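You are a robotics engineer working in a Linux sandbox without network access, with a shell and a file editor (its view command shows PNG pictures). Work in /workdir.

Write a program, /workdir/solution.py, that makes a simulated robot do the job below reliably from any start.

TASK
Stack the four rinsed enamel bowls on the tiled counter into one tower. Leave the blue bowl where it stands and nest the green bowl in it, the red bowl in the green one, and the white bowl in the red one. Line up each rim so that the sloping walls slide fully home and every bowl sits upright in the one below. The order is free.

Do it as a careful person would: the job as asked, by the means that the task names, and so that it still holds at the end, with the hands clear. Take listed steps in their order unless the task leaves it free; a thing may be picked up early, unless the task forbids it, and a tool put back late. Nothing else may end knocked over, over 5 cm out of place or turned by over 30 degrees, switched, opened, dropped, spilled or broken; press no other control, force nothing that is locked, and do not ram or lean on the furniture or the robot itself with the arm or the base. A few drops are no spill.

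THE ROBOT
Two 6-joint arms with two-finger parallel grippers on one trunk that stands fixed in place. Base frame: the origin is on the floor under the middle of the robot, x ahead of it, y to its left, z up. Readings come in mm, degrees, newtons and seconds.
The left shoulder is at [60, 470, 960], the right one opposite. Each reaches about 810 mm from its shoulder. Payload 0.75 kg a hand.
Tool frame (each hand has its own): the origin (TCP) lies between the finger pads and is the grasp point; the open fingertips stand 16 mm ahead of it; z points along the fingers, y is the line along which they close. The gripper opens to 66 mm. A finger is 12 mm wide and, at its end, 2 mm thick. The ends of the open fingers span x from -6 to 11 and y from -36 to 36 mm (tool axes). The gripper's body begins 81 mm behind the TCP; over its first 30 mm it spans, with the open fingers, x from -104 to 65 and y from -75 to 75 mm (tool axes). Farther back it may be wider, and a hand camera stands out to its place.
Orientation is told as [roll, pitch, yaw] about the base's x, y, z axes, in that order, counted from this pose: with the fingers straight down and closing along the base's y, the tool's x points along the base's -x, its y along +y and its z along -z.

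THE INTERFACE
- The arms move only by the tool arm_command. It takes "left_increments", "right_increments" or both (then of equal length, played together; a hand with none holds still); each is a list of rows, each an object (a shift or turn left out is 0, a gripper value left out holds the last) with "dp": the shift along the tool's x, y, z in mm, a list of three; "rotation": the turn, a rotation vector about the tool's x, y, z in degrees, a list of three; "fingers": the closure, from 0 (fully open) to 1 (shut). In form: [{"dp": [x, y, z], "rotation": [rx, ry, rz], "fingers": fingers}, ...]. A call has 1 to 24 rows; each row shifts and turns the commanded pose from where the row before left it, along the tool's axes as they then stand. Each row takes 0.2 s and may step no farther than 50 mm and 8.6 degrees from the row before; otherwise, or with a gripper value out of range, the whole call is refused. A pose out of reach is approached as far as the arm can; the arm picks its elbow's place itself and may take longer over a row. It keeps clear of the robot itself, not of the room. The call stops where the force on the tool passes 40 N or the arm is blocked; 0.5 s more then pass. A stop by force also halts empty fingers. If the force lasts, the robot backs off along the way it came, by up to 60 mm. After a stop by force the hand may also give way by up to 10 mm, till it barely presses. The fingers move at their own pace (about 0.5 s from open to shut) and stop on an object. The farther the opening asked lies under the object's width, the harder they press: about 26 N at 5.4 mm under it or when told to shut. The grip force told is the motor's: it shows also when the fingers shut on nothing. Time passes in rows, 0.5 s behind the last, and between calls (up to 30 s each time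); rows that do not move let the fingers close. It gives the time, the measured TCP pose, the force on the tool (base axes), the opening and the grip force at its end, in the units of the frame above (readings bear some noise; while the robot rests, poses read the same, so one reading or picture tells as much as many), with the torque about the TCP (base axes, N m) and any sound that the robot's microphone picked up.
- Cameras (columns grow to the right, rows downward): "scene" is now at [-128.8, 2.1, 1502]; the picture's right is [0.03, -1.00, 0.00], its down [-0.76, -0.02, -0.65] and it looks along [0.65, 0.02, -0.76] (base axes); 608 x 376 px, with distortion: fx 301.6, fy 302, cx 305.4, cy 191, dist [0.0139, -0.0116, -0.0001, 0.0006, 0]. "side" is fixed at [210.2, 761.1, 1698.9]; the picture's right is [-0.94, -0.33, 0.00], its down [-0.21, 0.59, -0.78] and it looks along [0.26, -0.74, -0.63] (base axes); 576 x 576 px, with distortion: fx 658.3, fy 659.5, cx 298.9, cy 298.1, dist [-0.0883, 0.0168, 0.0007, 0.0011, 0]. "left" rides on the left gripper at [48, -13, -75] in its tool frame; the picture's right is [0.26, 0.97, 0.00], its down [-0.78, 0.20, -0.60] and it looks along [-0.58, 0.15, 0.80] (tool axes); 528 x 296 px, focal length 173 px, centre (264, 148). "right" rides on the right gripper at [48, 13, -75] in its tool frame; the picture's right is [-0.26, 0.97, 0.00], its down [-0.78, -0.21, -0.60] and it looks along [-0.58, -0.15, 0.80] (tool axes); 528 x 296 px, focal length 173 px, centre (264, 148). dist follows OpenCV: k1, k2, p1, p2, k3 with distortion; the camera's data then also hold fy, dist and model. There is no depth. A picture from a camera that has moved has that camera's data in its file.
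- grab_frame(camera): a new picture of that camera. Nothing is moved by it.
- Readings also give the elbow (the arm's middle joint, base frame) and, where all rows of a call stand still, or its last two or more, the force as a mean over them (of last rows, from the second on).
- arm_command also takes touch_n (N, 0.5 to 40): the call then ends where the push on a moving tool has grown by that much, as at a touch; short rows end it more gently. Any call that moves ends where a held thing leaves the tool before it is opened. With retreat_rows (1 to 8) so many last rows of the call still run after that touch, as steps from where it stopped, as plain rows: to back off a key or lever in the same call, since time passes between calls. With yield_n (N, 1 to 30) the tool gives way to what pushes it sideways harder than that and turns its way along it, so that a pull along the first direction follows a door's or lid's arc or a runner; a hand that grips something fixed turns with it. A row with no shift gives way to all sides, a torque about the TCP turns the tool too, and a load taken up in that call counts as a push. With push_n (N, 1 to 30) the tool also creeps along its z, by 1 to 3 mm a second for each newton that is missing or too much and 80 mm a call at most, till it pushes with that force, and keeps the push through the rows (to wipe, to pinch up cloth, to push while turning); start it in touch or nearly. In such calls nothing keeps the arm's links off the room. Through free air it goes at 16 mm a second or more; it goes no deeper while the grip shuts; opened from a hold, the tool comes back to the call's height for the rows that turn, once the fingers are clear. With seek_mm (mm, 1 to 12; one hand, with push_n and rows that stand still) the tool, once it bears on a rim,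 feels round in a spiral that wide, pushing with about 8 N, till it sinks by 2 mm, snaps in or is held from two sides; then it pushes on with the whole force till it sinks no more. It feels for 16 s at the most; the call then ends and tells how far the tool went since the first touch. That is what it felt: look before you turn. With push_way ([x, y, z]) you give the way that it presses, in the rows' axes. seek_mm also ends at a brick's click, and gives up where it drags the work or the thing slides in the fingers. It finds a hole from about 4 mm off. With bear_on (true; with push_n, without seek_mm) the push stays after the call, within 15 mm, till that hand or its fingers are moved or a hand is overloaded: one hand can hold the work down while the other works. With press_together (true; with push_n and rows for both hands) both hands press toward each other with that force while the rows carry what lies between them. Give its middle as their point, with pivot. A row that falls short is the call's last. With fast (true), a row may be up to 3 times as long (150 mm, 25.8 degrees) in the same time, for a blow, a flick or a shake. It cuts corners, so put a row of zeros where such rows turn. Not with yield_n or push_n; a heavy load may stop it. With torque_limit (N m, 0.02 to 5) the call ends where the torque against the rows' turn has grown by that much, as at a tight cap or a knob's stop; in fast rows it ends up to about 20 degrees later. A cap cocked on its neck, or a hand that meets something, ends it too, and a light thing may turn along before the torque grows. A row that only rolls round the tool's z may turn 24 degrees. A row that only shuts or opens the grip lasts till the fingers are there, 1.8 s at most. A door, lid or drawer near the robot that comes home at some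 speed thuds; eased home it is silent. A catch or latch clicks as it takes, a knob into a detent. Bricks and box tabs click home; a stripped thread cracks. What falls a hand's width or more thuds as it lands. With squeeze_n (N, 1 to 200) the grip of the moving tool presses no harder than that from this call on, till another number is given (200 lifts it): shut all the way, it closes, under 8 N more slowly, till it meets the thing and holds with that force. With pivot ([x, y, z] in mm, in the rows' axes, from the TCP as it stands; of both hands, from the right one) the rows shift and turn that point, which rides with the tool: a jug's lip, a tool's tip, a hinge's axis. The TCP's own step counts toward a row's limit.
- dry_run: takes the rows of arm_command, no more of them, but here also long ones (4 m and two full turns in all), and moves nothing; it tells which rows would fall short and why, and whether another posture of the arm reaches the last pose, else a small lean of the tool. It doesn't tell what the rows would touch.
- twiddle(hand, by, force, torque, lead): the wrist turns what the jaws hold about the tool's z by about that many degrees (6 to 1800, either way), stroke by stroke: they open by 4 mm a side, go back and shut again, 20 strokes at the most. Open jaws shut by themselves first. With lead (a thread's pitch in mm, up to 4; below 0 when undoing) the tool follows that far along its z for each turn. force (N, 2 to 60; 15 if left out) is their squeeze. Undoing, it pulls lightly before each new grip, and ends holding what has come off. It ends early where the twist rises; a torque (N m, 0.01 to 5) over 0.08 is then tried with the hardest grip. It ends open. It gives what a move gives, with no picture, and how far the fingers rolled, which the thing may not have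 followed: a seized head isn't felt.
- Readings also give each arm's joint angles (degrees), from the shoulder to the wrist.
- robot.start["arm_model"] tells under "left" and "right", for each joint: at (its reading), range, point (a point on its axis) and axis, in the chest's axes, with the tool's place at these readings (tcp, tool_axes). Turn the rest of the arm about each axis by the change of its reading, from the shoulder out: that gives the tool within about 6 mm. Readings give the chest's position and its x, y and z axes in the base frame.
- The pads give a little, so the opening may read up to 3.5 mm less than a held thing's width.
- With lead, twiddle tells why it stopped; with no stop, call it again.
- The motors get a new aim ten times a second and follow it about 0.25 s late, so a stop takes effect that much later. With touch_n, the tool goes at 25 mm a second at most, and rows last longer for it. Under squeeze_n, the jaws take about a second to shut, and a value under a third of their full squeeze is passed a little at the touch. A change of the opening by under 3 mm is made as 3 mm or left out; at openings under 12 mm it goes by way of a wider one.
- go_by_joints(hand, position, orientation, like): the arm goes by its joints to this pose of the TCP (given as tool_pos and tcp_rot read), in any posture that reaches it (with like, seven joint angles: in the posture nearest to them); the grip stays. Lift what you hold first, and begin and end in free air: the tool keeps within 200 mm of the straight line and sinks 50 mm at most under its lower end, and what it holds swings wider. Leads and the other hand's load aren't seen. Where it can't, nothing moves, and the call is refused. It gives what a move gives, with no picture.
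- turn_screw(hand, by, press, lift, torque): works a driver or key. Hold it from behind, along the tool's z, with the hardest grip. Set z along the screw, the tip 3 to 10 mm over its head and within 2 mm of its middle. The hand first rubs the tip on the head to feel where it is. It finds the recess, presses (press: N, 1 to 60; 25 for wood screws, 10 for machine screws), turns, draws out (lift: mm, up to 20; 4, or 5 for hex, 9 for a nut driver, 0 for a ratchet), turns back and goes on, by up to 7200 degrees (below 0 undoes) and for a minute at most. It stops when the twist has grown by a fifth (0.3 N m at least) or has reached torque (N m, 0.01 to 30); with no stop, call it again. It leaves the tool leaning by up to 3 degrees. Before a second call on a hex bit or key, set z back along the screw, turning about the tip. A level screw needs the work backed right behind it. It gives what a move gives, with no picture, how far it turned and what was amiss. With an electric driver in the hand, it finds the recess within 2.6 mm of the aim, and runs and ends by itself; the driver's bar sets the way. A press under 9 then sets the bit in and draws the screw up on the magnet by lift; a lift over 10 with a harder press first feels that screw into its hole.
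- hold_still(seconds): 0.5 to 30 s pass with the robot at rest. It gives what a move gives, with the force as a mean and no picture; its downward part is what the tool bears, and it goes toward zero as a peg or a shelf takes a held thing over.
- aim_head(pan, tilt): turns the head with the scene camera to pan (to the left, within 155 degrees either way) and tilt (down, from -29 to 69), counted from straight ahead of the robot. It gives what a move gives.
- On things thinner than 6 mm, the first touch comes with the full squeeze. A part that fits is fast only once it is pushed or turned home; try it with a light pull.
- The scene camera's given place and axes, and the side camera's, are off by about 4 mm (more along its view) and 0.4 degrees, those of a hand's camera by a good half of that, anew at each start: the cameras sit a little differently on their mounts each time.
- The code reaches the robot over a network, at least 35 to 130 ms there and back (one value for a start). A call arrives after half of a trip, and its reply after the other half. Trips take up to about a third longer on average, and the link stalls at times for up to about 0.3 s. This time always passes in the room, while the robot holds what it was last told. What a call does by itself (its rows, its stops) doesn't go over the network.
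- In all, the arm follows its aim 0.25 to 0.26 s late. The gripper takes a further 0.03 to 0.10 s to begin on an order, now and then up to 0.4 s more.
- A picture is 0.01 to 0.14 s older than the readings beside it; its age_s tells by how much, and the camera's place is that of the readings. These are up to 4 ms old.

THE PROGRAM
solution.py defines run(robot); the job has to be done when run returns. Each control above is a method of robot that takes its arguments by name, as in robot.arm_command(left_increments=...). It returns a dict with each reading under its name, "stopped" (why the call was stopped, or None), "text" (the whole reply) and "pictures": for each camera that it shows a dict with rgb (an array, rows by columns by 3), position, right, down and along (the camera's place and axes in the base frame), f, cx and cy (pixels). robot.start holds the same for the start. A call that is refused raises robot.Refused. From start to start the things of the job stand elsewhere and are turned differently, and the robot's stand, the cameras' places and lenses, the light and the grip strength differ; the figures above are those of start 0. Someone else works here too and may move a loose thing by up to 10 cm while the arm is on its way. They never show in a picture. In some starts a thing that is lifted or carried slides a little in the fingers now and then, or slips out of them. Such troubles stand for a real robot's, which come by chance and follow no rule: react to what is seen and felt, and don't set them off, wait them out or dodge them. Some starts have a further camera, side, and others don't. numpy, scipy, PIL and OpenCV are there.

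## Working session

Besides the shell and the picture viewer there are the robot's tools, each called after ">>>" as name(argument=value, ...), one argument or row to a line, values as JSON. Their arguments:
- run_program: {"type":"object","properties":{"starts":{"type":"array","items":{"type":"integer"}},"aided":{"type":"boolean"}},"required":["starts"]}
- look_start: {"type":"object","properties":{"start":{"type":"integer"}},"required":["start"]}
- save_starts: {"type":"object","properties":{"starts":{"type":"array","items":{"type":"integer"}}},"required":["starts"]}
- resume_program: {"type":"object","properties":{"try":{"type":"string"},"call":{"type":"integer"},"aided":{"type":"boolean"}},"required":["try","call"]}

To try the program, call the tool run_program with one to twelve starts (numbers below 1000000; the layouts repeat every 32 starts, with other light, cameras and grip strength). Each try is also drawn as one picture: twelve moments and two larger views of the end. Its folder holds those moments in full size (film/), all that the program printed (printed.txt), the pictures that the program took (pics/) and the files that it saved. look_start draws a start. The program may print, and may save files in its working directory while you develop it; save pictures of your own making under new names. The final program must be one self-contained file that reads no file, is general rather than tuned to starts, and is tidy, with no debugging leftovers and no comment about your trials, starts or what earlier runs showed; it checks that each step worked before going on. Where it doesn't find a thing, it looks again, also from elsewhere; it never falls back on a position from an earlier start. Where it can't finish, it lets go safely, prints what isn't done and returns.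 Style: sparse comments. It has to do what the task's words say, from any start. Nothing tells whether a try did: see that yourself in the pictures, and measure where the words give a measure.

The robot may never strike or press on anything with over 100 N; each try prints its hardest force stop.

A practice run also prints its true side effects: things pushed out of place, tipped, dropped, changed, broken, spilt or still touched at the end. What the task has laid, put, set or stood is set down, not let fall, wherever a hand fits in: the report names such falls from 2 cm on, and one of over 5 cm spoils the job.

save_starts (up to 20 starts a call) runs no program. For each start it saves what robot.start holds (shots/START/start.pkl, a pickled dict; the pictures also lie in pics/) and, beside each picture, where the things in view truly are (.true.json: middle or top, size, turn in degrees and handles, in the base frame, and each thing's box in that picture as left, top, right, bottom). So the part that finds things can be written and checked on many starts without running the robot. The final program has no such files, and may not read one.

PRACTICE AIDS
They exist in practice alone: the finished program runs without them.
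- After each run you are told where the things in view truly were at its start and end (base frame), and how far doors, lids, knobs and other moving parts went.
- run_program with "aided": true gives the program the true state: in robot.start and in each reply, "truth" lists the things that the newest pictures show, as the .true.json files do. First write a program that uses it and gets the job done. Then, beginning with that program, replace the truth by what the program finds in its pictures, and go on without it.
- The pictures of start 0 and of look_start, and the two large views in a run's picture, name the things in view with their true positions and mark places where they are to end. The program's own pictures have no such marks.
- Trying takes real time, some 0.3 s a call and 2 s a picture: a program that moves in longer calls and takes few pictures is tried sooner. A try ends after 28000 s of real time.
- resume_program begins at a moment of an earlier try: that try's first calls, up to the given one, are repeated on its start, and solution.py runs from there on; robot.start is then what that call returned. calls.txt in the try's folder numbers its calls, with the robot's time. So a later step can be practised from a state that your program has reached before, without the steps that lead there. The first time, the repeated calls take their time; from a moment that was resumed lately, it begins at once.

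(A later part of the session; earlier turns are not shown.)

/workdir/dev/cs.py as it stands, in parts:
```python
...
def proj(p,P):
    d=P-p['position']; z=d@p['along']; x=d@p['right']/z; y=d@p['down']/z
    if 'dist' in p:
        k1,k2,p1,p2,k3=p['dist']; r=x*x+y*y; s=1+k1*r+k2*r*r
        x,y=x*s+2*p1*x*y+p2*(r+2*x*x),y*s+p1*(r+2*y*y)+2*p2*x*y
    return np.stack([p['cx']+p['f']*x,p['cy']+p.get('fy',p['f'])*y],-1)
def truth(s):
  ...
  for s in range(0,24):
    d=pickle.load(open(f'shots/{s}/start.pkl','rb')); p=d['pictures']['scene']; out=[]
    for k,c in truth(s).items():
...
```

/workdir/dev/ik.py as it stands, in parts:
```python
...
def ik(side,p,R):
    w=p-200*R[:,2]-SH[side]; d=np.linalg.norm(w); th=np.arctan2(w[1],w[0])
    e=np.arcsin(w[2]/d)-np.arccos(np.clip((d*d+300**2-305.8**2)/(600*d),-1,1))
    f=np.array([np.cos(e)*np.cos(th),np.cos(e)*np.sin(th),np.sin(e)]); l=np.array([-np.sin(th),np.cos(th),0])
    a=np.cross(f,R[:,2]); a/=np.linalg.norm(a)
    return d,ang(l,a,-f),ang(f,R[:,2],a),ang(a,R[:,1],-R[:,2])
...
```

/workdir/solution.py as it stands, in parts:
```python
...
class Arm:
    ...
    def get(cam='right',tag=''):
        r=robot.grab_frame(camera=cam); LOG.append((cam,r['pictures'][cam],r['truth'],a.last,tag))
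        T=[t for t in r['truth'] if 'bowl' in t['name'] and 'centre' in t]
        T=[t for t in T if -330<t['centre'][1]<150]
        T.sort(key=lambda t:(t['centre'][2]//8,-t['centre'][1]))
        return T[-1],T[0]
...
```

View /workdir/v.png

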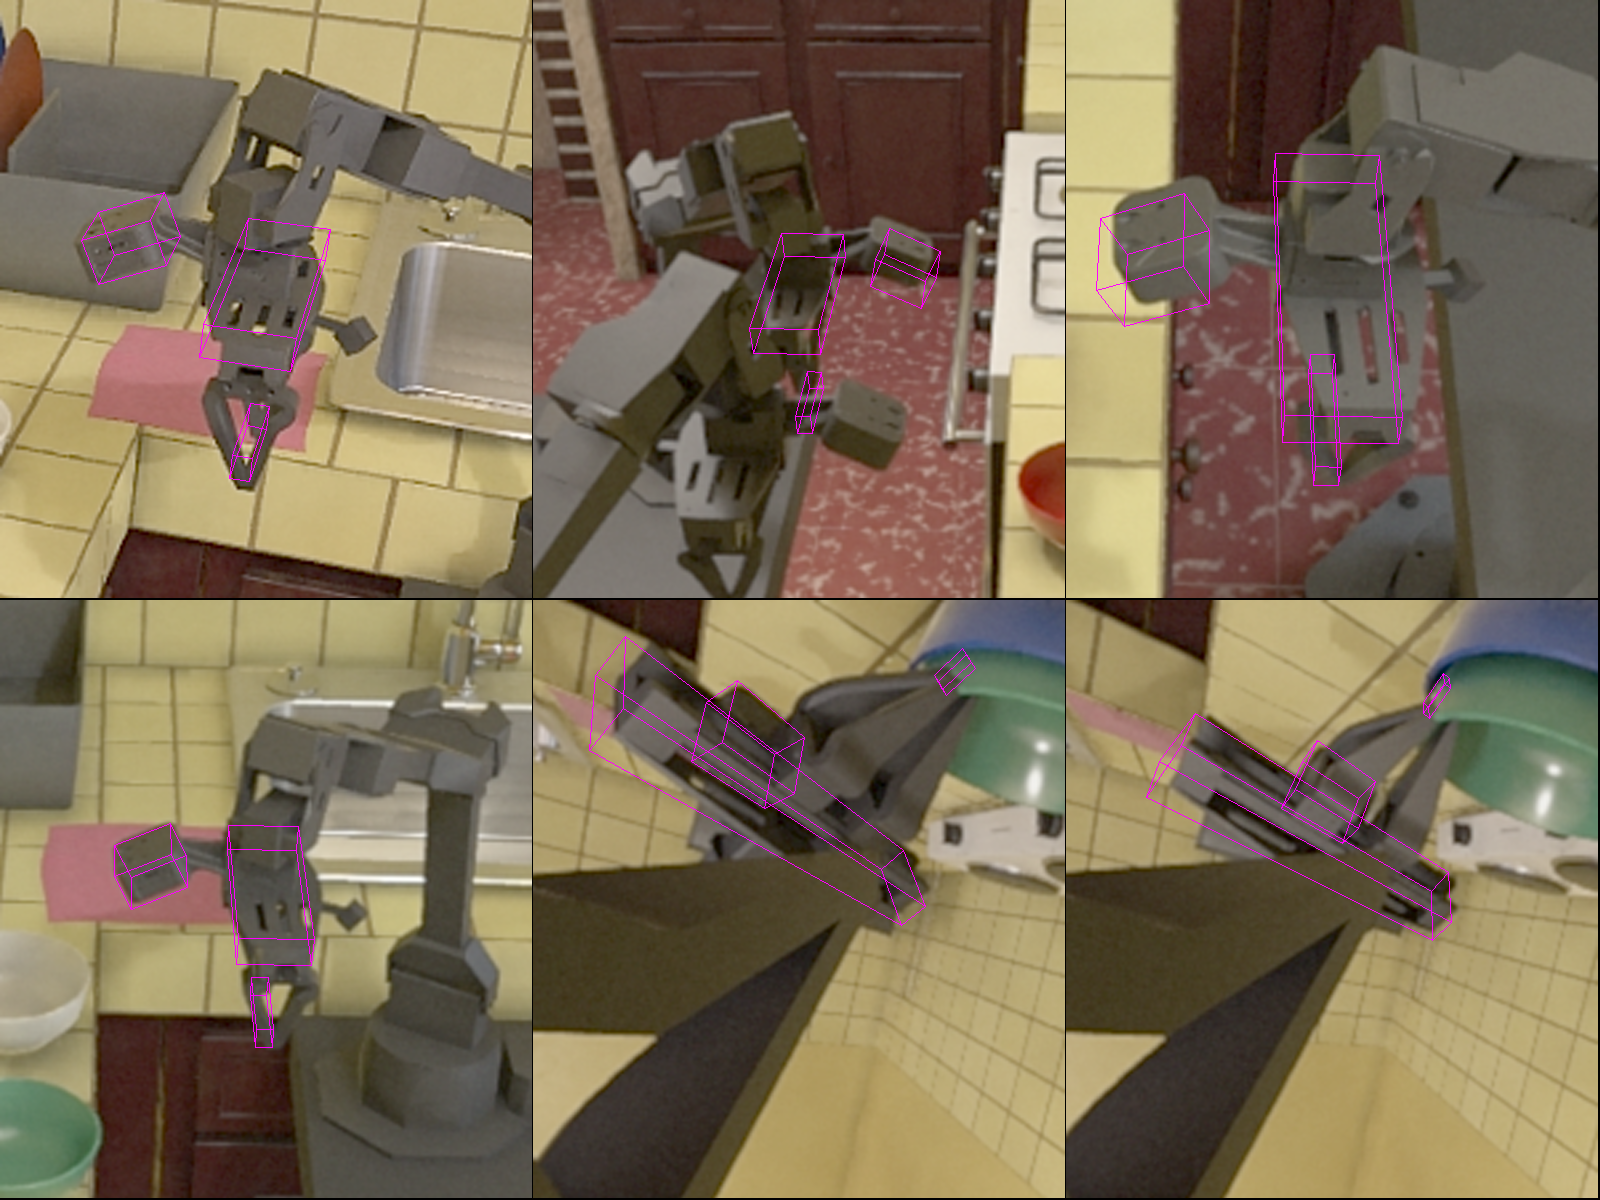

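```bash
cd /workdir && cat > dev/p0_head.py <<'E'
"""Nests the green, red and white bowls in the blue one.

The head camera finds the bowls. A leaning hand, its camera on top, pinches a bowl's wall and
measures rims from close by: where to grip, how the bowl hangs, and how deep it has sunk.
"""
import cv2
import numpy as np
from scipy.optimize import least_squares
from scipy.spatial.transform import Rotation

UP = np.array([0., 0., 1.])
ORDER = ('blue', 'green', 'red', 'white')

COUNTER_Z = 920.
APRON = 100.            # height of the counter's tiled front
RIM_Z = COUNTER_Z + 61.
RIM_R = 75.
PROFILE = np.array([[RIM_R, 0.], [71., 15.], [67., 28.], [52., 46.], [32., 61.]])  # radius, depth
WALL = 13.              # the upper wall's slope from upright
FACET = 40.             # the wall has a flat every so many degrees; nested flats must line up
PITCH = 15.             # rim to rim when a bowl is fully home

GRIP_R = 68.8
GRIP_DEPTH = 14.
REACH = 570.            # shoulder to wrist
FAR = 722.              # shoulder to a level bowl in the hand
FINGERTIP = np.array([-3., 0., 16.])
FINGER = np.array([[-5, -1, 20], [10, -1, 20], [-5, 3, 20], [10, 3, 20], [-18, -1, -75],
                   [32, -1, -60], [32, -1, -42], [31, 26, -42], [25, 30, -75], [-18, 30, -75.]])
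HAND_BALLS = np.array([[-80, 0, -114, 31], [3, 58, -92, 30], [3, -58, -92, 30], [0, 0, -160, 45],
                       [3, 22, 8, 9], [3, -22, 8, 9], [8, 34, -50, 24], [8, -34, -50, 24.]])


class Trouble(Exception):
    """A step didn't work."""


def unit(v):
    return v / np.linalg.norm(v)


def heading(degrees):
    a = np.radians(degrees)
    return np.stack([np.cos(a), np.sin(a), 0. * a], -1)


def bearing(v):
    return np.degrees(np.arctan2(v[1], v[0]))


def flat(v):
    return np.hypot(v[..., 0], v[..., 1])


def wrap(a, period=360.):
    return (a + period / 2) % period - period / 2


def ramp(x, low, high):
    return np.clip((x - low) / (high - low), 0, 1)


def turn(degrees):
    return Rotation.from_rotvec(np.radians(degrees)).as_matrix()


def turn_of(matrix):
    return np.degrees(Rotation.from_matrix(matrix).as_rotvec())


def angle(a, b):
    return np.degrees(np.arctan2(np.linalg.norm(np.cross(a, b)), a @ b))


def swing(a, b):
    """The shortest turn that takes direction a to b."""
    axis = np.cross(a, b)
    return turn(axis / (np.linalg.norm(axis) + 1e-12) * angle(a, b))


class Rim:
    def __init__(self, centre, normal=UP):
        self.centre, self.normal = np.array(centre, float), np.array(normal, float)

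    def ring(self, angles, radius=RIM_R, depth=0.):
        return self.centre - depth * self.normal + radius * heading(angles) @ swing(UP, self.normal).T

E
cat > dev/p1_vision.py <<'E'

class View:
    """One picture, with how well each pixel matches each colour."""

    def __init__(self, picture, fingers=()):
        self.cam = picture
        self.eye = np.array(picture['position'], float)
        self.axes = np.array([picture[k] for k in ('right', 'down', 'along')], float)
        self.rgb = cv2.GaussianBlur(np.asarray(picture['rgb'], np.float32), (0, 0), 0.7)
        log = np.log(self.rgb + 8)
        r, b = log[..., 0] - log[..., 1], log[..., 2] - log[..., 1]
        light = self.rgb[..., 1]
        tiles = (r > -0.05) & (r < 0.35) & (b < -0.35) & (light > 60)
        level = 150.
        if tiles.mean() > 0.03:     # the yellow tiles tell the colour cast
            r = r - (np.median(r[tiles]) - 0.13)
            b = b - np.clip(np.median(b[tiles]) + 0.6, -0.12, 0.12)
            level = np.median(light[tiles])
        plain = ramp(r, -0.15, -0.05) * ramp(r, 0.42, 0.3)
        self.maps = {
            'red': ramp(r, 0.45, 0.8) * ramp(b, 0.25, 0.1),
            'green': ramp(r, -0.03, -0.22) * ramp(b, 0.2, 0.05),
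            'blue': ramp(b - r, 0.1, 0.45) * ramp(b, 0., 0.15),
            'white': plain * ramp(b, -0.48, -0.28) * ramp(light / level, 0.4, 0.6),
            'tile': plain * ramp(b, -0.25, -0.4) * ramp(light / level, 0.2, 0.35)}
        hidden = self.shadow(fingers, 9)
        tinted = self.maps['red'] + self.maps['green'] + self.maps['blue'] > 0.4
        hidden[tinted | (light > 0.62 * level)] = 0
        hidden = cv2.morphologyEx(hidden, cv2.MORPH_OPEN, np.ones((5, 5), np.uint8))
        hidden = cv2.morphologyEx(hidden, cv2.MORPH_CLOSE, np.ones((9, 9), np.uint8))
        self.clear = 1 - hidden.astype(np.float32)

    def shadow(self, solids, grow):
        mask = np.zeros(self.rgb.shape[:2], np.uint8)
        for points in solids:
            cv2.fillConvexPoly(mask, cv2.convexHull(self.project(points).astype(np.int32)), 1)
        return cv2.dilate(mask, np.ones((grow, grow), np.uint8))

    def project(self, points):
        c = self.cam
        d = (points - self.eye) @ self.axes.T
        x, y = (d[..., i] / np.maximum(d[..., 2], 5.) for i in (0, 1))
        if c.get('dist') is not None:
            k1, k2, p1, p2, k3 = c['dist']
            q = np.minimum(x * x + y * y, 2.5)
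            s = 1 + q * (k1 + q * (k2 + q * k3))
            x, y = (x * s + 2 * p1 * x * y + p2 * (q + 2 * x * x),
                    y * s + 2 * p2 * x * y + p1 * (q + 2 * y * y))
        return np.stack([c['cx'] + c['f'] * x, c['cy'] + c.get('fy', c['f']) * y], -1)

    @staticmethod
    def sample(image, pixels):
        return cv2.remap(image, pixels.astype(np.float32), None, cv2.INTER_LINEAR)

    def match(self, colour, centres, depth):
        """For each rim centre: the colour's share inside a bowl's outline less that outside."""
        spokes = heading(np.arange(0, 360, 12.))
        toward = self.eye - centres
        slant = (toward @ spokes.T) / toward[:, 2:]

        def outline(depth, margin):
            profile = PROFILE[PROFILE[:, 1] <= depth]
            widest = profile[(profile[:, 0] + slant[..., None] * profile[:, 1]).argmax(-1)]
            return centres[:, None] + (widest[..., :1] + margin) * spokes - widest[..., 1:] * UP

        inside = np.hstack([outline(min(depth, 30), -8), centres[:, None] + 42 * spokes[::2]])
        score, seen = 0., 1.
        for points, sign in ((inside, 1), (outline(depth, 9), -1)):
            pixels = self.project(points)
            weight = self.sample(self.clear, pixels)
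            hits = (self.sample(self.maps[colour], pixels) * weight).sum(1)
            score = score + sign * hits / (weight.sum(1) + 1e-6)
            seen = np.minimum(seen, weight.mean(1))
        return score * ramp(seen, 0.08, 0.3)

    def find(self, colour, near, span, depth=61.):
        """The best matching rim centre within span of near and at its height, and its score."""
        span = np.broadcast_to(span, 2)
        for half, step in ((span, max(6., span.max() / 50)), ((12, 12), 2.)):
            grid = np.meshgrid(*(np.arange(-h, h + 1, step) for h in half), [0.])
            centres = near + np.stack(grid, -1).reshape(-1, 3)
            scores = self.match(colour, centres, depth)
            near = centres[scores > scores.max() - 0.01]
            near = near[flat(near - centres[scores.argmax()]) < 25].mean(0)
        return near, scores.max()

    def rim_edges(self, colour, rim, span):
        """Where the colour ends, sought across the part of the rim that outlines the bowl."""
        angles = np.arange(0, 360, 3.)
        points = rim.ring(angles)
        outward = (points - rim.centre) / RIM_R - np.tan(np.radians(WALL + 6)) * rim.normal
        angles = angles[((self.eye - points) * outward).sum(1) < 0]
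        if len(angles) < 2:
            return [], None, None
        at = self.project(rim.ring(angles))
        along = self.project(rim.ring(angles + 1)) - at
        out = np.c_[along[:, 1], -along[:, 0]] / (flat(along)[:, None] + 1e-9)
        out *= np.sign(((at - at.mean(0)) * out).sum())
        steps = np.arange(-span - 4, span + 4.1, 0.5)
        pixels = at[:, None] + steps[:, None] * out[:, None]
        kernel = np.r_[np.full(6, 1 / 6), 0, np.full(6, -1 / 6)][None]
        drop = cv2.filter2D(self.sample(self.maps[colour], pixels), -1, kernel)
        drop *= cv2.erode(self.sample(self.clear, pixels), np.ones((1, 13), np.uint8)) > 0.99
        drop[:, :8] = drop[:, -8:] = 0
        best = (drop * (1 - 0.25 * (steps / span) ** 2)).argmax(1)
        rows = np.arange(len(best))
        slope = np.abs(np.gradient(np.sqrt(self.sample(self.rgb, pixels)), axis=1)).sum(2) ** 2
        window = np.clip(best[:, None] + np.arange(-4, 5), 0, len(steps) - 1)
        weight = slope[rows[:, None], window] + 1e-9
        shift = (weight * steps[window]).sum(1) / weight.sum(1)
        good = drop[rows, best] > 0.25
        return angles[good], (at + shift[:, None] * out)[good], out[good]

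    def refine(self, colour, start, spans):
        """Fits a rim's place and tilt to the edges near start; gives it and its support."""
        frame = swing(UP, start.normal)

        def rim_at(x):
            return Rim(start.centre + x[:3], unit(frame @ [x[3], x[4], 1.]))

        def misses(x):
            return ((self.project(rim_at(x).ring(angles)) - edges) * out).sum(1)

        x = np.zeros(5)
        for span in spans:
            angles, edges, out = self.rim_edges(colour, rim_at(x), span)
            if len(angles) < 20:
                return None, 0.
            x = least_squares(lambda x: np.r_[misses(x), x[:3] / 25, x[3:] / 0.1], x,
                              loss='cauchy', f_scale=max(span / 6, 0.8),
                              x_scale=[1, 1, 1, .01, .01], max_nfev=10).x
        miss = misses(x)
        agreed = angles[np.abs(miss) < 1.5]
        if len(agreed) < 20 or np.diff(np.r_[agreed, agreed[0] + 360]).max() > 200:
            return None, 0.
        rim = rim_at(x)
        rim.dbg = (angles, edges, miss)  # dbg
        return rim, np.exp(-miss ** 2).sum()

    def measure(self, colour, guess, span):
        """The rim of that colour within span of the guess, or None."""
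        starts = [guess]
        for rise in (0., -12., 12.):
            centre, score = self.find(colour, guess.centre + rise * UP, span)
            if score > 0.35:
                starts.append(Rim(centre, guess.normal))
        rim, support = max((self.refine(colour, start, (24, 14, 8, 4, 3)) for start in starts),
                           key=lambda fit: fit[1])
        if rim is not None:
            rim, support = max((rim, support), self.refine(colour, rim, (10, 6, 3)),
                               key=lambda fit: fit[1])
            rim.support = support  # dbg
        if support < 22 or self.match(colour, rim.centre[None], 61.)[0] < 0.3:
            return None
        return rim

    def counter_front(self, y):
        """The x of the counter's front, by where the lower edge of its tiles shows."""
        ys, xs = np.meshgrid(y + np.arange(-150, 151, 10.), np.arange(200, 700, 2.))
        points = np.stack([xs, ys, np.full_like(xs, COUNTER_Z - APRON)], -1)
        tiled = self.sample(self.maps['tile'], self.project(points)).mean(1) > 0.5
        solid = np.convolve(tiled, np.ones(10), 'valid') == 10
        return xs[solid.argmax(), 0] if solid.any() else None

E
cat > dev/p2_hand.py <<'E'

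class Hand:
    """One arm. A pose is (position, rotation matrix), with the wrist's known skew taken out."""

    def __init__(self, robot, side):
        self.robot, self.side, self.state = robot, side, robot.start
        self.sign = 1 if side == 'right' else -1
        self.shoulder = np.array([60., -470. * self.sign, 960.])
        self.reach = REACH
        self.skew = np.eye(3)   # from the true orientation to the one that the motors tell
        self.aim = self.told()
        self.lean = 35.
        self.load = None        # the held bowl's rim, in the tool frame
        self.parked = False

    def told(self):
        rot = Rotation.from_euler('xyz', self.state[self.side + '_tcp_rot'], degrees=True)
        return np.array(self.state[self.side + '_tool_pos']), rot.as_matrix() * [-1, 1, -1]

    def pose(self):
        pos, rot = self.told()
        return pos, self.skew.T @ rot

    def gap(self):
        return self.state[self.side + '_finger_gap']

    def distance(self, point):
        return flat(point - self.shoulder)

    def wrist(self, pos, rot):
        return pos - 200 * self.skew @ rot[:, 2] - self.shoulder

    def wrist_joints(self, pos, rot):
        """The wrist's bend, and its roll counted the way that turns the camera on top."""
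        wrist, rot = self.wrist(pos, rot), self.skew @ rot
        length = np.linalg.norm(wrist)
        slope = np.arcsin(wrist[2] / length) - np.arccos(min((length - 3500 / length) / 600, 1))
        forearm = np.cos(slope) * heading(bearing(wrist)) + np.sin(slope) * UP
        hinge = rot.T @ np.cross(forearm, rot[:, 2])
        roll = np.degrees(np.arctan2(-self.sign * hinge[0], hinge[1]))
        return angle(forearm, rot[:, 2]), (roll + 90) % 360 - 90

    def drawn_in(self, pos, rot):
        wrist = self.wrist(pos, rot)
        excess = flat(wrist) - np.sqrt(max(self.reach ** 2 - wrist[2] ** 2, 0))
        return pos - max(excess, 0) * heading(bearing(wrist)), rot

    def send(self, rows):
        self.parked = False
        for i in range(0, len(rows), 24):
            self.state = self.robot.arm_command(**{self.side + '_increments': rows[i:i + 24]})
            if self.state['stopped']:
                self.aim = self.told()
                if np.linalg.norm(self.wrist(*self.pose())) > self.reach - 15:
                    self.reach = max(self.reach - 8, REACH - 24)   # near full stretch, friction reads as force
                raise Trouble(self.state['stopped'])

    def move(self, *poses, step=40., degrees=7.):
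        rows = []
        for pose in poses:
            pos, rot = self.aim[0], self.skew.T @ self.aim[1]
            goal = self.drawn_in(*pose)
            shift, spin = goal[0] - pos, turn_of(goal[1] @ rot.T)
            count = int(max(np.linalg.norm(shift) / step, np.linalg.norm(spin) / degrees)) + 1
            for part in np.arange(1, count + 1) / count:
                to_pos, to_rot = self.drawn_in(pos + part * shift, turn(part * spin) @ rot)
                at_pos, at_rot = self.aim
                dp = at_rot.T @ (to_pos - at_pos)
                dp *= min(1, 49 / (np.linalg.norm(dp) + 1e-9))
                self.aim = at_pos + at_rot @ dp, self.skew @ to_rot
                rows.append({'dp': dp.tolist(), 'rotation': turn_of(at_rot.T @ self.aim[1]).tolist()})
        self.send(rows)

    def settle(self, pos, rot):
        """Makes up for the joints' lag, as far as the readings tell it."""
        for _ in range(4):
            at_pos, at_rot = self.pose()
            miss = pos - at_pos
            if flat(miss) < 2.5 and miss[2] > -1.2 and np.linalg.norm(turn_of(rot @ at_rot.T)) < 2:
                return
            self.move((self.aim[0] + miss, rot @ at_rot.T @ self.skew.T @ self.aim[1]), step=12)

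    def fingers(self, gap):
        self.send([{'fingers': 1 - gap / 66}, {}])

    def view(self):
        picture = dict(self.robot.grab_frame(camera=self.side)['pictures'][self.side])
        pos, rot = self.pose()
        picture['position'] = pos + self.skew.T @ (picture['position'] - pos)
        for name in ('right', 'down', 'along'):
            picture[name] = self.skew.T @ picture[name]
        finger = FINGER + [0, self.gap() / 2, 0]
        return View(picture, [pos + finger * [1, k, 1] @ rot.T for k in (1, -1)])

    def look(self, colour, guess, span, level):
        """Measures a rim. One known to be level also tells how the wrist is skewed."""
        rim = self.view().measure(colour, guess, span)
        dbg_look(self, colour, guess, rim)  # dbg
        if rim is None or angle(rim.normal, UP) > (12 if level else 30):
            raise Trouble(f'the {colour} bowl is not seen where it was')
        if not level:
            return rim
        pos, skew = self.pose()[0], swing(UP, rim.normal)
        self.skew = self.skew @ skew
        return Rim(pos + skew.T @ (rim.centre - pos))

    def grip_pose(self, rim, azimuth, depth=GRIP_DEPTH):
        """The fingers astride the wall, leaning along it; azimuth points from them to the middle."""
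        inward, wall = heading(azimuth), np.radians(WALL)
        down = np.sin(wall) * inward - np.cos(wall) * UP
        across = self.sign * (np.cos(wall) * inward + np.sin(wall) * UP)
        ahead = np.cross(across, down)
        rot = np.c_[ahead, across, down] @ turn([0, self.lean, 0])
        pos = -GRIP_R * inward + depth / np.cos(wall) * down + 5 * ahead - rot @ FINGERTIP
        tilt = swing(UP, rim.normal)
        return rim.centre + tilt @ pos, tilt @ rot

    def carry_pose(self, centre, azimuth, most_tilt=14):
        """The held bowl at centre: level, or tipped toward the shoulder as far as reach demands."""
        rot = self.grip_pose(Rim(centre), azimuth)[1]
        rot = swing(rot @ self.load.normal, UP) @ rot
        axis = heading(bearing(centre - self.shoulder) - 90)
        for tilt in np.arange(0, most_tilt + 0.1, 0.5):
            pose = centre - turn(tilt * axis) @ rot @ self.load.centre, turn(tilt * axis) @ rot
            if np.linalg.norm(self.wrist(*pose)) <= self.reach:
                break
        return pose

    def best_azimuth(self, centre, obstacles, facet=None, strict=4.):
        """Where round the rim the hand has reach, room and a sound wrist, at a flat if known."""
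        def cost(azimuth):
            pos, rot = self.grip_pose(Rim(centre), azimuth)
            bend, roll = self.wrist_joints(pos, rot)
            balls = pos + HAND_BALLS[:, :3] @ rot.T
            room = min([(np.hypot(np.maximum(flat(balls - top) - RIM_R, 0),
                                  np.maximum(balls[:, 2] - top[2], 0)) - HAND_BALLS[:, 3]).min()
                        for top in obstacles], default=99.)
            return (max(np.linalg.norm(self.wrist(pos, rot)) - self.reach + 6, 0) / 3
                    + max(roll - 156, 0) ** 2 / 12 + max(28 - bend, 0) / 2 + max(22 - room, 0) / 2
                    + max(balls[0, 0] - centre[0], 0) / 4
                    + abs(self.sign * (azimuth - facing) + 46) / 25
                    + (0 if facet is None else (wrap(azimuth - facet, FACET) / strict) ** 2))

        facing = bearing(centre - self.shoulder)
        return min(facing + self.sign * np.arange(-90, 41.), key=cost)

    def check_load(self, colour):
        """Measures how the bowl hangs in the fingers, and gives its rim."""
        if self.gap() < 1.5:
            raise Trouble(f'the {colour} bowl slipped out')
        pos, rot = self.pose()
        guess = Rim(pos + rot @ self.load.centre, rot @ self.load.normal)
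        rim = self.view().measure(colour, guess, 25)
        dbg_look(self, colour, guess, rim)  # dbg
        if rim is None or np.linalg.norm(rim.centre - guess.centre) > 45:
            return guess
        self.load = Rim(rot.T @ (rim.centre - pos), rot.T @ rim.normal)
        return rim

    def withdraw(self, rise):
        """Rises along the wall that the fingers straddle."""
        pos, rot = self.pose()
        self.move((pos + rise * unit(UP - rot[2, 1] * rot[:, 1]), rot), step=15)

    def let_go(self):
        pos, rot = self.pose()
        self.move((pos + UP, rot))      # stop pressing first
        self.load = None
        self.fingers(24)
        self.withdraw(55)
        self.fingers(40)

    def park(self):
        if not self.parked:
            self.skew, lean, self.lean = np.eye(3), self.lean, 20.
            pose = self.grip_pose(Rim([340, -540 * self.sign, 1150]), 0)
            self.lean = lean
            self.move(pose)
            self.parked = True

E
cat > dev/p3_job.py <<'E'

class Job:
    def __init__(self, robot):
        self.robot = robot
        self.hands = [Hand(robot, side) for side in ('right', 'left')]
        self.level = 1          # bowls in the tower, all of them home
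        self.spots = {}         # rim centres of the loose bowls, by the head camera
        self.tower = None       # the same for the tower's top
        self.front = None
        self.facets = {}        # for a bowl, an azimuth that meets a flat
        self.gauges = {}        # for a hand, its skew and its error in height at the tower

    def head_view(self):
        return View(self.robot.grab_frame(camera='scene')['pictures']['scene'])

    def outlooks(self):
        for hand in self.hands:
            hand.park()
        yield self.head_view()
        for pan in (-25, 25, -5):
            self.robot.aim_head(pan=pan, tilt=42)
            yield self.head_view()
        for hand in self.hands:
            hand.lean = 48.
            for y in (-400, -100):
                hand.move(hand.grip_pose(Rim([480, y * hand.sign, 1160]), -30 * hand.sign))
                view = hand.view()
                hand.park()
                yield view

    def survey(self):
        """Finds the tower and the loose bowls; tells whether the next one lies in the tower."""
        top, colour = ORDER[self.level - 1:self.level + 1]
        top_z = RIM_Z + PITCH * (self.level - 1)
        found = {}
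        for view in self.outlooks():
            for name in set(ORDER[self.level - 1:]) - set(found):
                z, depth = (top_z, 61. if self.level == 1 else PITCH) if name == top else (RIM_Z, 61.)
                spot, score = view.find(name, np.array([540, -90, z]), (240, 570), depth)
                dbg('survey', name, spot, '%.2f' % score)  # dbg
                if score > 0.5:
                    found[name] = spot
            tower = found.get(top, self.tower)
            if colour not in found or tower is None:
                continue
            inside = flat(found[colour] - tower) < 115
            if inside:
                near = np.array([tower[0], tower[1], top_z + PITCH])
                self.tower = view.find(colour, near, 70, PITCH)[0] - PITCH * UP
            elif top in found:
                self.tower = tower
            else:
                continue
            self.front = self.front or view.counter_front(self.tower[1])
            self.spots.update(found)
            self.spots = {name: self.spots[name] for name in ORDER[self.level + inside:]
                          if name in self.spots}
            return inside
        raise Trouble(f'the {top if colour in found else colour} bowl is not found')

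    def others(self, colour):
        return [spot for name, spot in self.spots.items() if name != colour]

    def relay_spot(self, colour, taker):
        """A free place on the counter that both hands reach, and how far it is for them."""
        bowls = np.array([self.tower, *self.spots.values()])
        front = min(self.front or np.inf, bowls[:, 0].min() - 45)
        xs, ys = np.meshgrid(np.arange(front + 46, bowls[:, 0].max() + 1, 4.), np.arange(-250, 251, 4.))
        places = np.c_[xs.ravel(), ys.ravel(), np.full(xs.size, RIM_Z)]
        room = np.min([flat(places - top) for top in [self.tower, *self.others(colour)]], 0)
        far = np.max([hand.distance(places) for hand in self.hands], 0)
        cost = (np.maximum(far, 0.5 * far + 335) + 1.5 * np.maximum(172 - room, 0)
                + 1e3 * (room < 158) + 0.6 * np.maximum(front + 62 - places[:, 0], 0))
        best = cost.argmin()
        return places[best], far[best] if room[best] >= 158 else np.inf

    def plan(self, colour):
        """The hand that takes the bowl, and where it hands it on if it can't reach the tower."""
        def stretch(hand):
            return max(hand.distance(self.spots[colour]), hand.distance(self.tower))

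        hand = min(self.hands, key=stretch)
        giver = min(self.hands, key=lambda hand: hand.distance(self.spots[colour]))
        taker = min(self.hands, key=lambda hand: hand.distance(self.tower))
        if stretch(hand) > FAR and giver is not taker:
            spot, far = self.relay_spot(colour, taker)
            if max(far, taker.distance(self.tower)) < stretch(hand) - 15:
                return giver, spot
        if stretch(hand) > FAR + 50:
            raise Trouble(f'the {colour} bowl or the tower is out of reach')
        return hand, None

    def inspect(self, hand, colour, height, level):
        """Measures the tower's top rim, expected so far over the last bowl that is home."""
        centre = self.tower + height * UP
        azimuth = hand.best_azimuth(self.tower + PITCH * UP, self.others(colour))
        pos, rot = hand.grip_pose(Rim(self.tower), azimuth)
        hand.move((pos + 110 * UP, rot), (pos + 70 * UP, rot))
        return hand.look(colour, Rim(centre), 60, level)

    def gauge(self, hand):
        """Measures the tower before a bowl goes in, to compare with afterwards."""
        base = self.inspect(hand, ORDER[self.level - 1], 0., True)
        error = base.centre[2] - self.tower[2]
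        if self.level > 1 and hand in self.gauges and error > self.gauges[hand][1] + 9:
            self.level -= 1
            self.tower = self.tower - PITCH * UP
            raise Trouble(f'the {ORDER[self.level]} bowl has come up again')
        self.gauges[hand] = hand.skew, error
        return base.centre

    def is_home(self, hand, colour):
        hand.skew, error = self.gauges[hand]
        rim = self.inspect(hand, colour, PITCH + error, False)
        pitch, tilt = rim.centre[2] - error - self.tower[2], angle(rim.normal, UP)
        dbg('INSPECT', colour, 'pitch %.1f tilt %.1f' % (pitch, tilt), dbg_tower())  # dbg
        return abs(pitch - PITCH) < 6.5 and tilt < 5, rim

    def pinch(self, hand, colour, rim, obstacles, level=True, depth=GRIP_DEPTH):
        """Grips the wall on one of its flats, and gives the rim as it was measured."""
        hand.fingers(40)
        for _ in range(5):
            azimuth = hand.best_azimuth(rim.centre, obstacles, self.facets.get(colour), 2.)
            pos, rot = hand.grip_pose(rim, azimuth, depth)
            hand.move((pos + 90 * UP, rot), (pos + 48 * UP, rot))
            before, rim = rim, hand.look(colour, rim, 120, level)
            if flat(rim.centre - before.centre) > 30:
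                continue
            pos, rot = hand.grip_pose(rim, azimuth, depth)
            hand.move((pos + 30 * UP, rot), (pos, rot), step=15)
            before, rim = rim, hand.look(colour, rim, 40, level)
            pos, rot = hand.grip_pose(rim, azimuth, depth)
            hand.settle(pos, rot)
            miss = hand.pose()[0] - pos
            dbg('grip', colour, 'az %.0f' % azimuth, 'miss', miss, dbg_joints(hand))  # dbg
            if flat(rim.centre - before.centre) < 20 and flat(miss) < 9 and abs(miss[2]) < 4:
                hand.fingers(0)
                dbg('pinch gap', hand.gap())  # dbg
                if 1.5 < hand.gap() < 4.2:
                    pos, rot = hand.pose()
                    hand.load = Rim(rot.T @ (rim.centre - pos), rot.T @ rim.normal)
                    self.facets[colour] = azimuth
                    return rim
                self.facets[colour] = azimuth + FACET / 2
                hand.fingers(40)
            hand.withdraw(60)
        raise Trouble(f'no firm grip on the {colour} bowl')

    def carry(self, hand, colour, start, goal, azimuth, height):
        """Lifts the bowl, sees that it holds, and brings it over the goal."""
        hand.move(hand.carry_pose(start + 48 * UP, self.facets[colour]), step=14)
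        hand.check_load(colour)
        lifted, over = (np.array([at[0], at[1], height]) for at in (start, goal))
        hand.move(hand.carry_pose(lifted, self.facets[colour]), hand.carry_pose(over, azimuth), step=28)
        hand.check_load(colour)

    def lower(self, hand, centre, azimuth, twists=()):
        """Lowers the bowl to centre and presses lightly, twisting it to and fro."""
        hand.move(*(hand.carry_pose(centre + rise * UP, azimuth) for rise in (60, 38)), step=14)
        lag = hand.pose()[0] - hand.aim[0]
        dbg('lag', lag, hand.state[hand.side + '_force'], dbg_joints(hand))  # dbg
        if lag[2] > 20:
            raise Trouble('the bowl met something on its way down')
        centre = centre - lag * [1, 1, 0]
        path = [(20, 0), (5, 0), (-12, 0)] + [(-12, twist) for twist in twists]
        hand.move(*(hand.carry_pose(centre + rise * UP, azimuth + twist, 10) for rise, twist in path),
                  step=7, degrees=3.5)

    def set_down(self, hand, colour, spot, azimuth):
        self.lower(hand, spot, azimuth)
        for _ in range(3):
            if hand.pose()[0][2] - hand.aim[0][2] > 10:
                break
            hand.move((hand.aim[0] - 6 * UP, hand.skew.T @ hand.aim[1]))
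        dbg('set down lag', hand.pose()[0] - hand.aim[0])  # dbg
        self.facets[colour] = azimuth
        hand.let_go()

    def tower_shift(self, hand):
        """How far the tower has been moved, as the head sees it under the held bowl."""
        pos, rot = hand.pose()
        held = Rim(pos + rot @ hand.load.centre, rot @ hand.load.normal)
        bowl = np.vstack([held.ring(np.arange(0, 360, 20.), *ring) for ring in PROFILE])
        corners = np.vstack([np.eye(3), -np.eye(3)])
        balls = [pos + rot @ ball[:3] + ball[3] * corners for ball in HAND_BALLS]
        view = self.head_view()
        view.clear *= 1 - view.shadow([bowl, np.vstack(balls[1:]), balls[0]], 3)
        top, depth = ORDER[self.level - 1], 61. if self.level == 1 else PITCH
        here = view.find(top, self.tower, 6, depth)[1]
        spot, score = view.find(top, self.tower, 120, depth)
        dbg('tower check %.2f %.2f' % (here, score), spot - self.tower)  # dbg
        return spot - self.tower if score > max(here + 0.25, 0.5) else np.zeros(3)

    def nest(self, hand, colour, start, base):
        """Brings the held bowl into the tower, turning it between tries till its flats line up."""
        below, home = ORDER[self.level - 1], base + PITCH * UP
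        facet = self.facets.get(below)
        azimuth = hand.best_azimuth(home, self.others(colour), facet)
        self.carry(hand, colour, start, home, azimuth, home[2] + 85)
        hand.skew = self.gauges[hand][0]
        for further in (20, 10, 20, 5, 20, None):
            shift = self.tower_shift(hand)
            if shift.any():
                self.tower, home = self.tower + shift, home + shift
                if hand.distance(home) > FAR + 20:
                    raise Trouble('the tower was moved out of reach')
                azimuth = hand.best_azimuth(home, self.others(colour))
                hand.move(hand.carry_pose(home + 85 * UP, azimuth), step=28)
            self.lower(hand, home, azimuth, (6, -6, 3, 0))
            rim = hand.check_load(colour)
            dbg('SEAT', colour, 'az %.0f' % azimuth, rim.centre - home, 'tilt %.1f' % angle(rim.normal, UP), 'lag', hand.pose()[0] - hand.aim[0], hand.state[hand.side + '_force'], dbg_tower())  # dbg
            if rim.centre[2] - home[2] < 6.5 or further is None:
                break
            home = home + (rim.centre - home) * [0.7, 0.7, 0]
            after = hand.best_azimuth(home, self.others(colour), azimuth + further, 2.)
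            hand.move(*(hand.carry_pose(home + rise * UP, azimuth) for rise in (40, 75)),
                      hand.carry_pose(home + 80 * UP, after), step=14)
            hand.check_load(colour)
            azimuth = after
        self.facets[colour] = azimuth
        hand.let_go()

    def advance(self):
        """One go at the next bowl: nests it, seats it anew, or hands it on."""
        colour = ORDER[self.level]
        if self.survey():
            hand = min(self.gauges or self.hands, key=lambda hand: hand.distance(self.tower))
            self.gauges.setdefault(hand, (np.eye(3), -5.))
            hand.lean = lean_for(hand.distance(self.tower))
        else:
            hand, relay = self.plan(colour)
            spot, goal = self.spots[colour], self.tower if relay is None else relay
            hand.lean = lean_for(max(hand.distance(spot), hand.distance(goal)))
            dbg('PLAN', colour, hand.side, 'lean %.0f' % hand.lean, 'dist %.0f' % hand.distance(goal), 'relay', relay, 'front', self.front)  # dbg
            base = self.gauge(hand) if relay is None else None
            obstacles = [self.tower, *self.others(colour)]
            start = self.pinch(hand, colour, Rim(spot), obstacles).centre
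            self.origin = start, self.facets[colour]
            if relay is not None:
                relay[2] = start[2]
                azimuth = hand.best_azimuth(relay, obstacles)
                self.carry(hand, colour, start, relay, azimuth, self.tower[2] + 100)
                self.set_down(hand, colour, relay, azimuth)
                return
            self.nest(hand, colour, start, base)
        for _ in range(3):
            home, rim = self.is_home(hand, colour)
            if home:
                self.spots.pop(colour, None)
                self.tower = self.tower + PITCH * UP
                self.level += 1
                return
            base = np.r_[rim.centre[:2], self.tower[2] + self.gauges[hand][1]]
            depth = np.clip(rim.centre[2] - base[2] - RIM_R * np.sin(np.radians(angle(rim.normal, UP))) - 3,
                            10, GRIP_DEPTH)
            start = self.pinch(hand, colour, rim, self.others(colour), False, depth).centre
            self.facets[ORDER[self.level - 1]] = self.facets[colour] + FACET / 2
            self.nest(hand, colour, start, base)

    def recover(self):
        """Leaves both hands empty and clear; a bowl still held goes back where it stood."""
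        for hand in self.hands:
            if hand.load is not None and hand.gap() > 1.5:
                colour = ORDER[self.level]
                spot, azimuth = self.origin
                pos, rot = hand.pose()
                height = self.tower[2] + 100
                hand.move((np.r_[pos[:2], max(pos[2], height)], rot),
                          hand.carry_pose(np.r_[spot[:2], height], azimuth), step=20)
                hand.check_load(colour)
                self.set_down(hand, colour, spot, azimuth)
            elif not hand.parked:
                hand.load = None
                hand.fingers(30)
                hand.withdraw(70)
                hand.fingers(40)


def lean_for(distance):
    return np.interp(distance, (620, 700), (35, 48))


def run(robot):
    job = Job(robot)
    robot.aim_head(pan=-5, tilt=42)
    trouble = 'too many tries'
    for _ in range(20):
        try:
            job.recover() if trouble != 'too many tries' else None
            trouble = 'too many tries'
            if job.level == len(ORDER):
                break
            job.advance()
        except (Trouble, robot.Refused) as error:
            trouble = error
            dbg('TROUBLE', error)  # dbg
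    for hand in job.hands:
        hand.park()
    if job.level < len(ORDER):
        print(f'Not nested: {", ".join(ORDER[job.level:])} ({trouble}).')
    else:
        print('All four bowls are nested.')
E
cat > dev/p9_debug.py <<'E'


import pickle, traceback
np.set_printoptions(precision=1, suppress=True, linewidth=250)
LOG = []; LINES = []; TRUTH = {'t': [], 'clock': 0}


def dbg(*a):
    LINES.append('%5.1f ' % TRUTH['clock'] + ' '.join(str(x) for x in a))


def dbg_axis(t):
    g = np.array(t['centre']); y = np.radians(t['yaw']); g[:2] -= 2.2 * np.array([np.cos(y), np.sin(y)]); return g + [0, 0, 30]


def dbg_near(p):
    T = [t for t in TRUTH['t'] if 'bowl' in t['name'] and 'centre' in t]
    return min(T, key=lambda t: np.linalg.norm((dbg_axis(t) - p - [0, 0, 6]) * [1, 1, 2])) if T else None


def dbg_tower():
    T = [t for t in TRUTH['t'] if 'bowl' in t['name']]
    C = sorted([t for t in T if 'centre' in t], key=lambda t: t['centre'][2])
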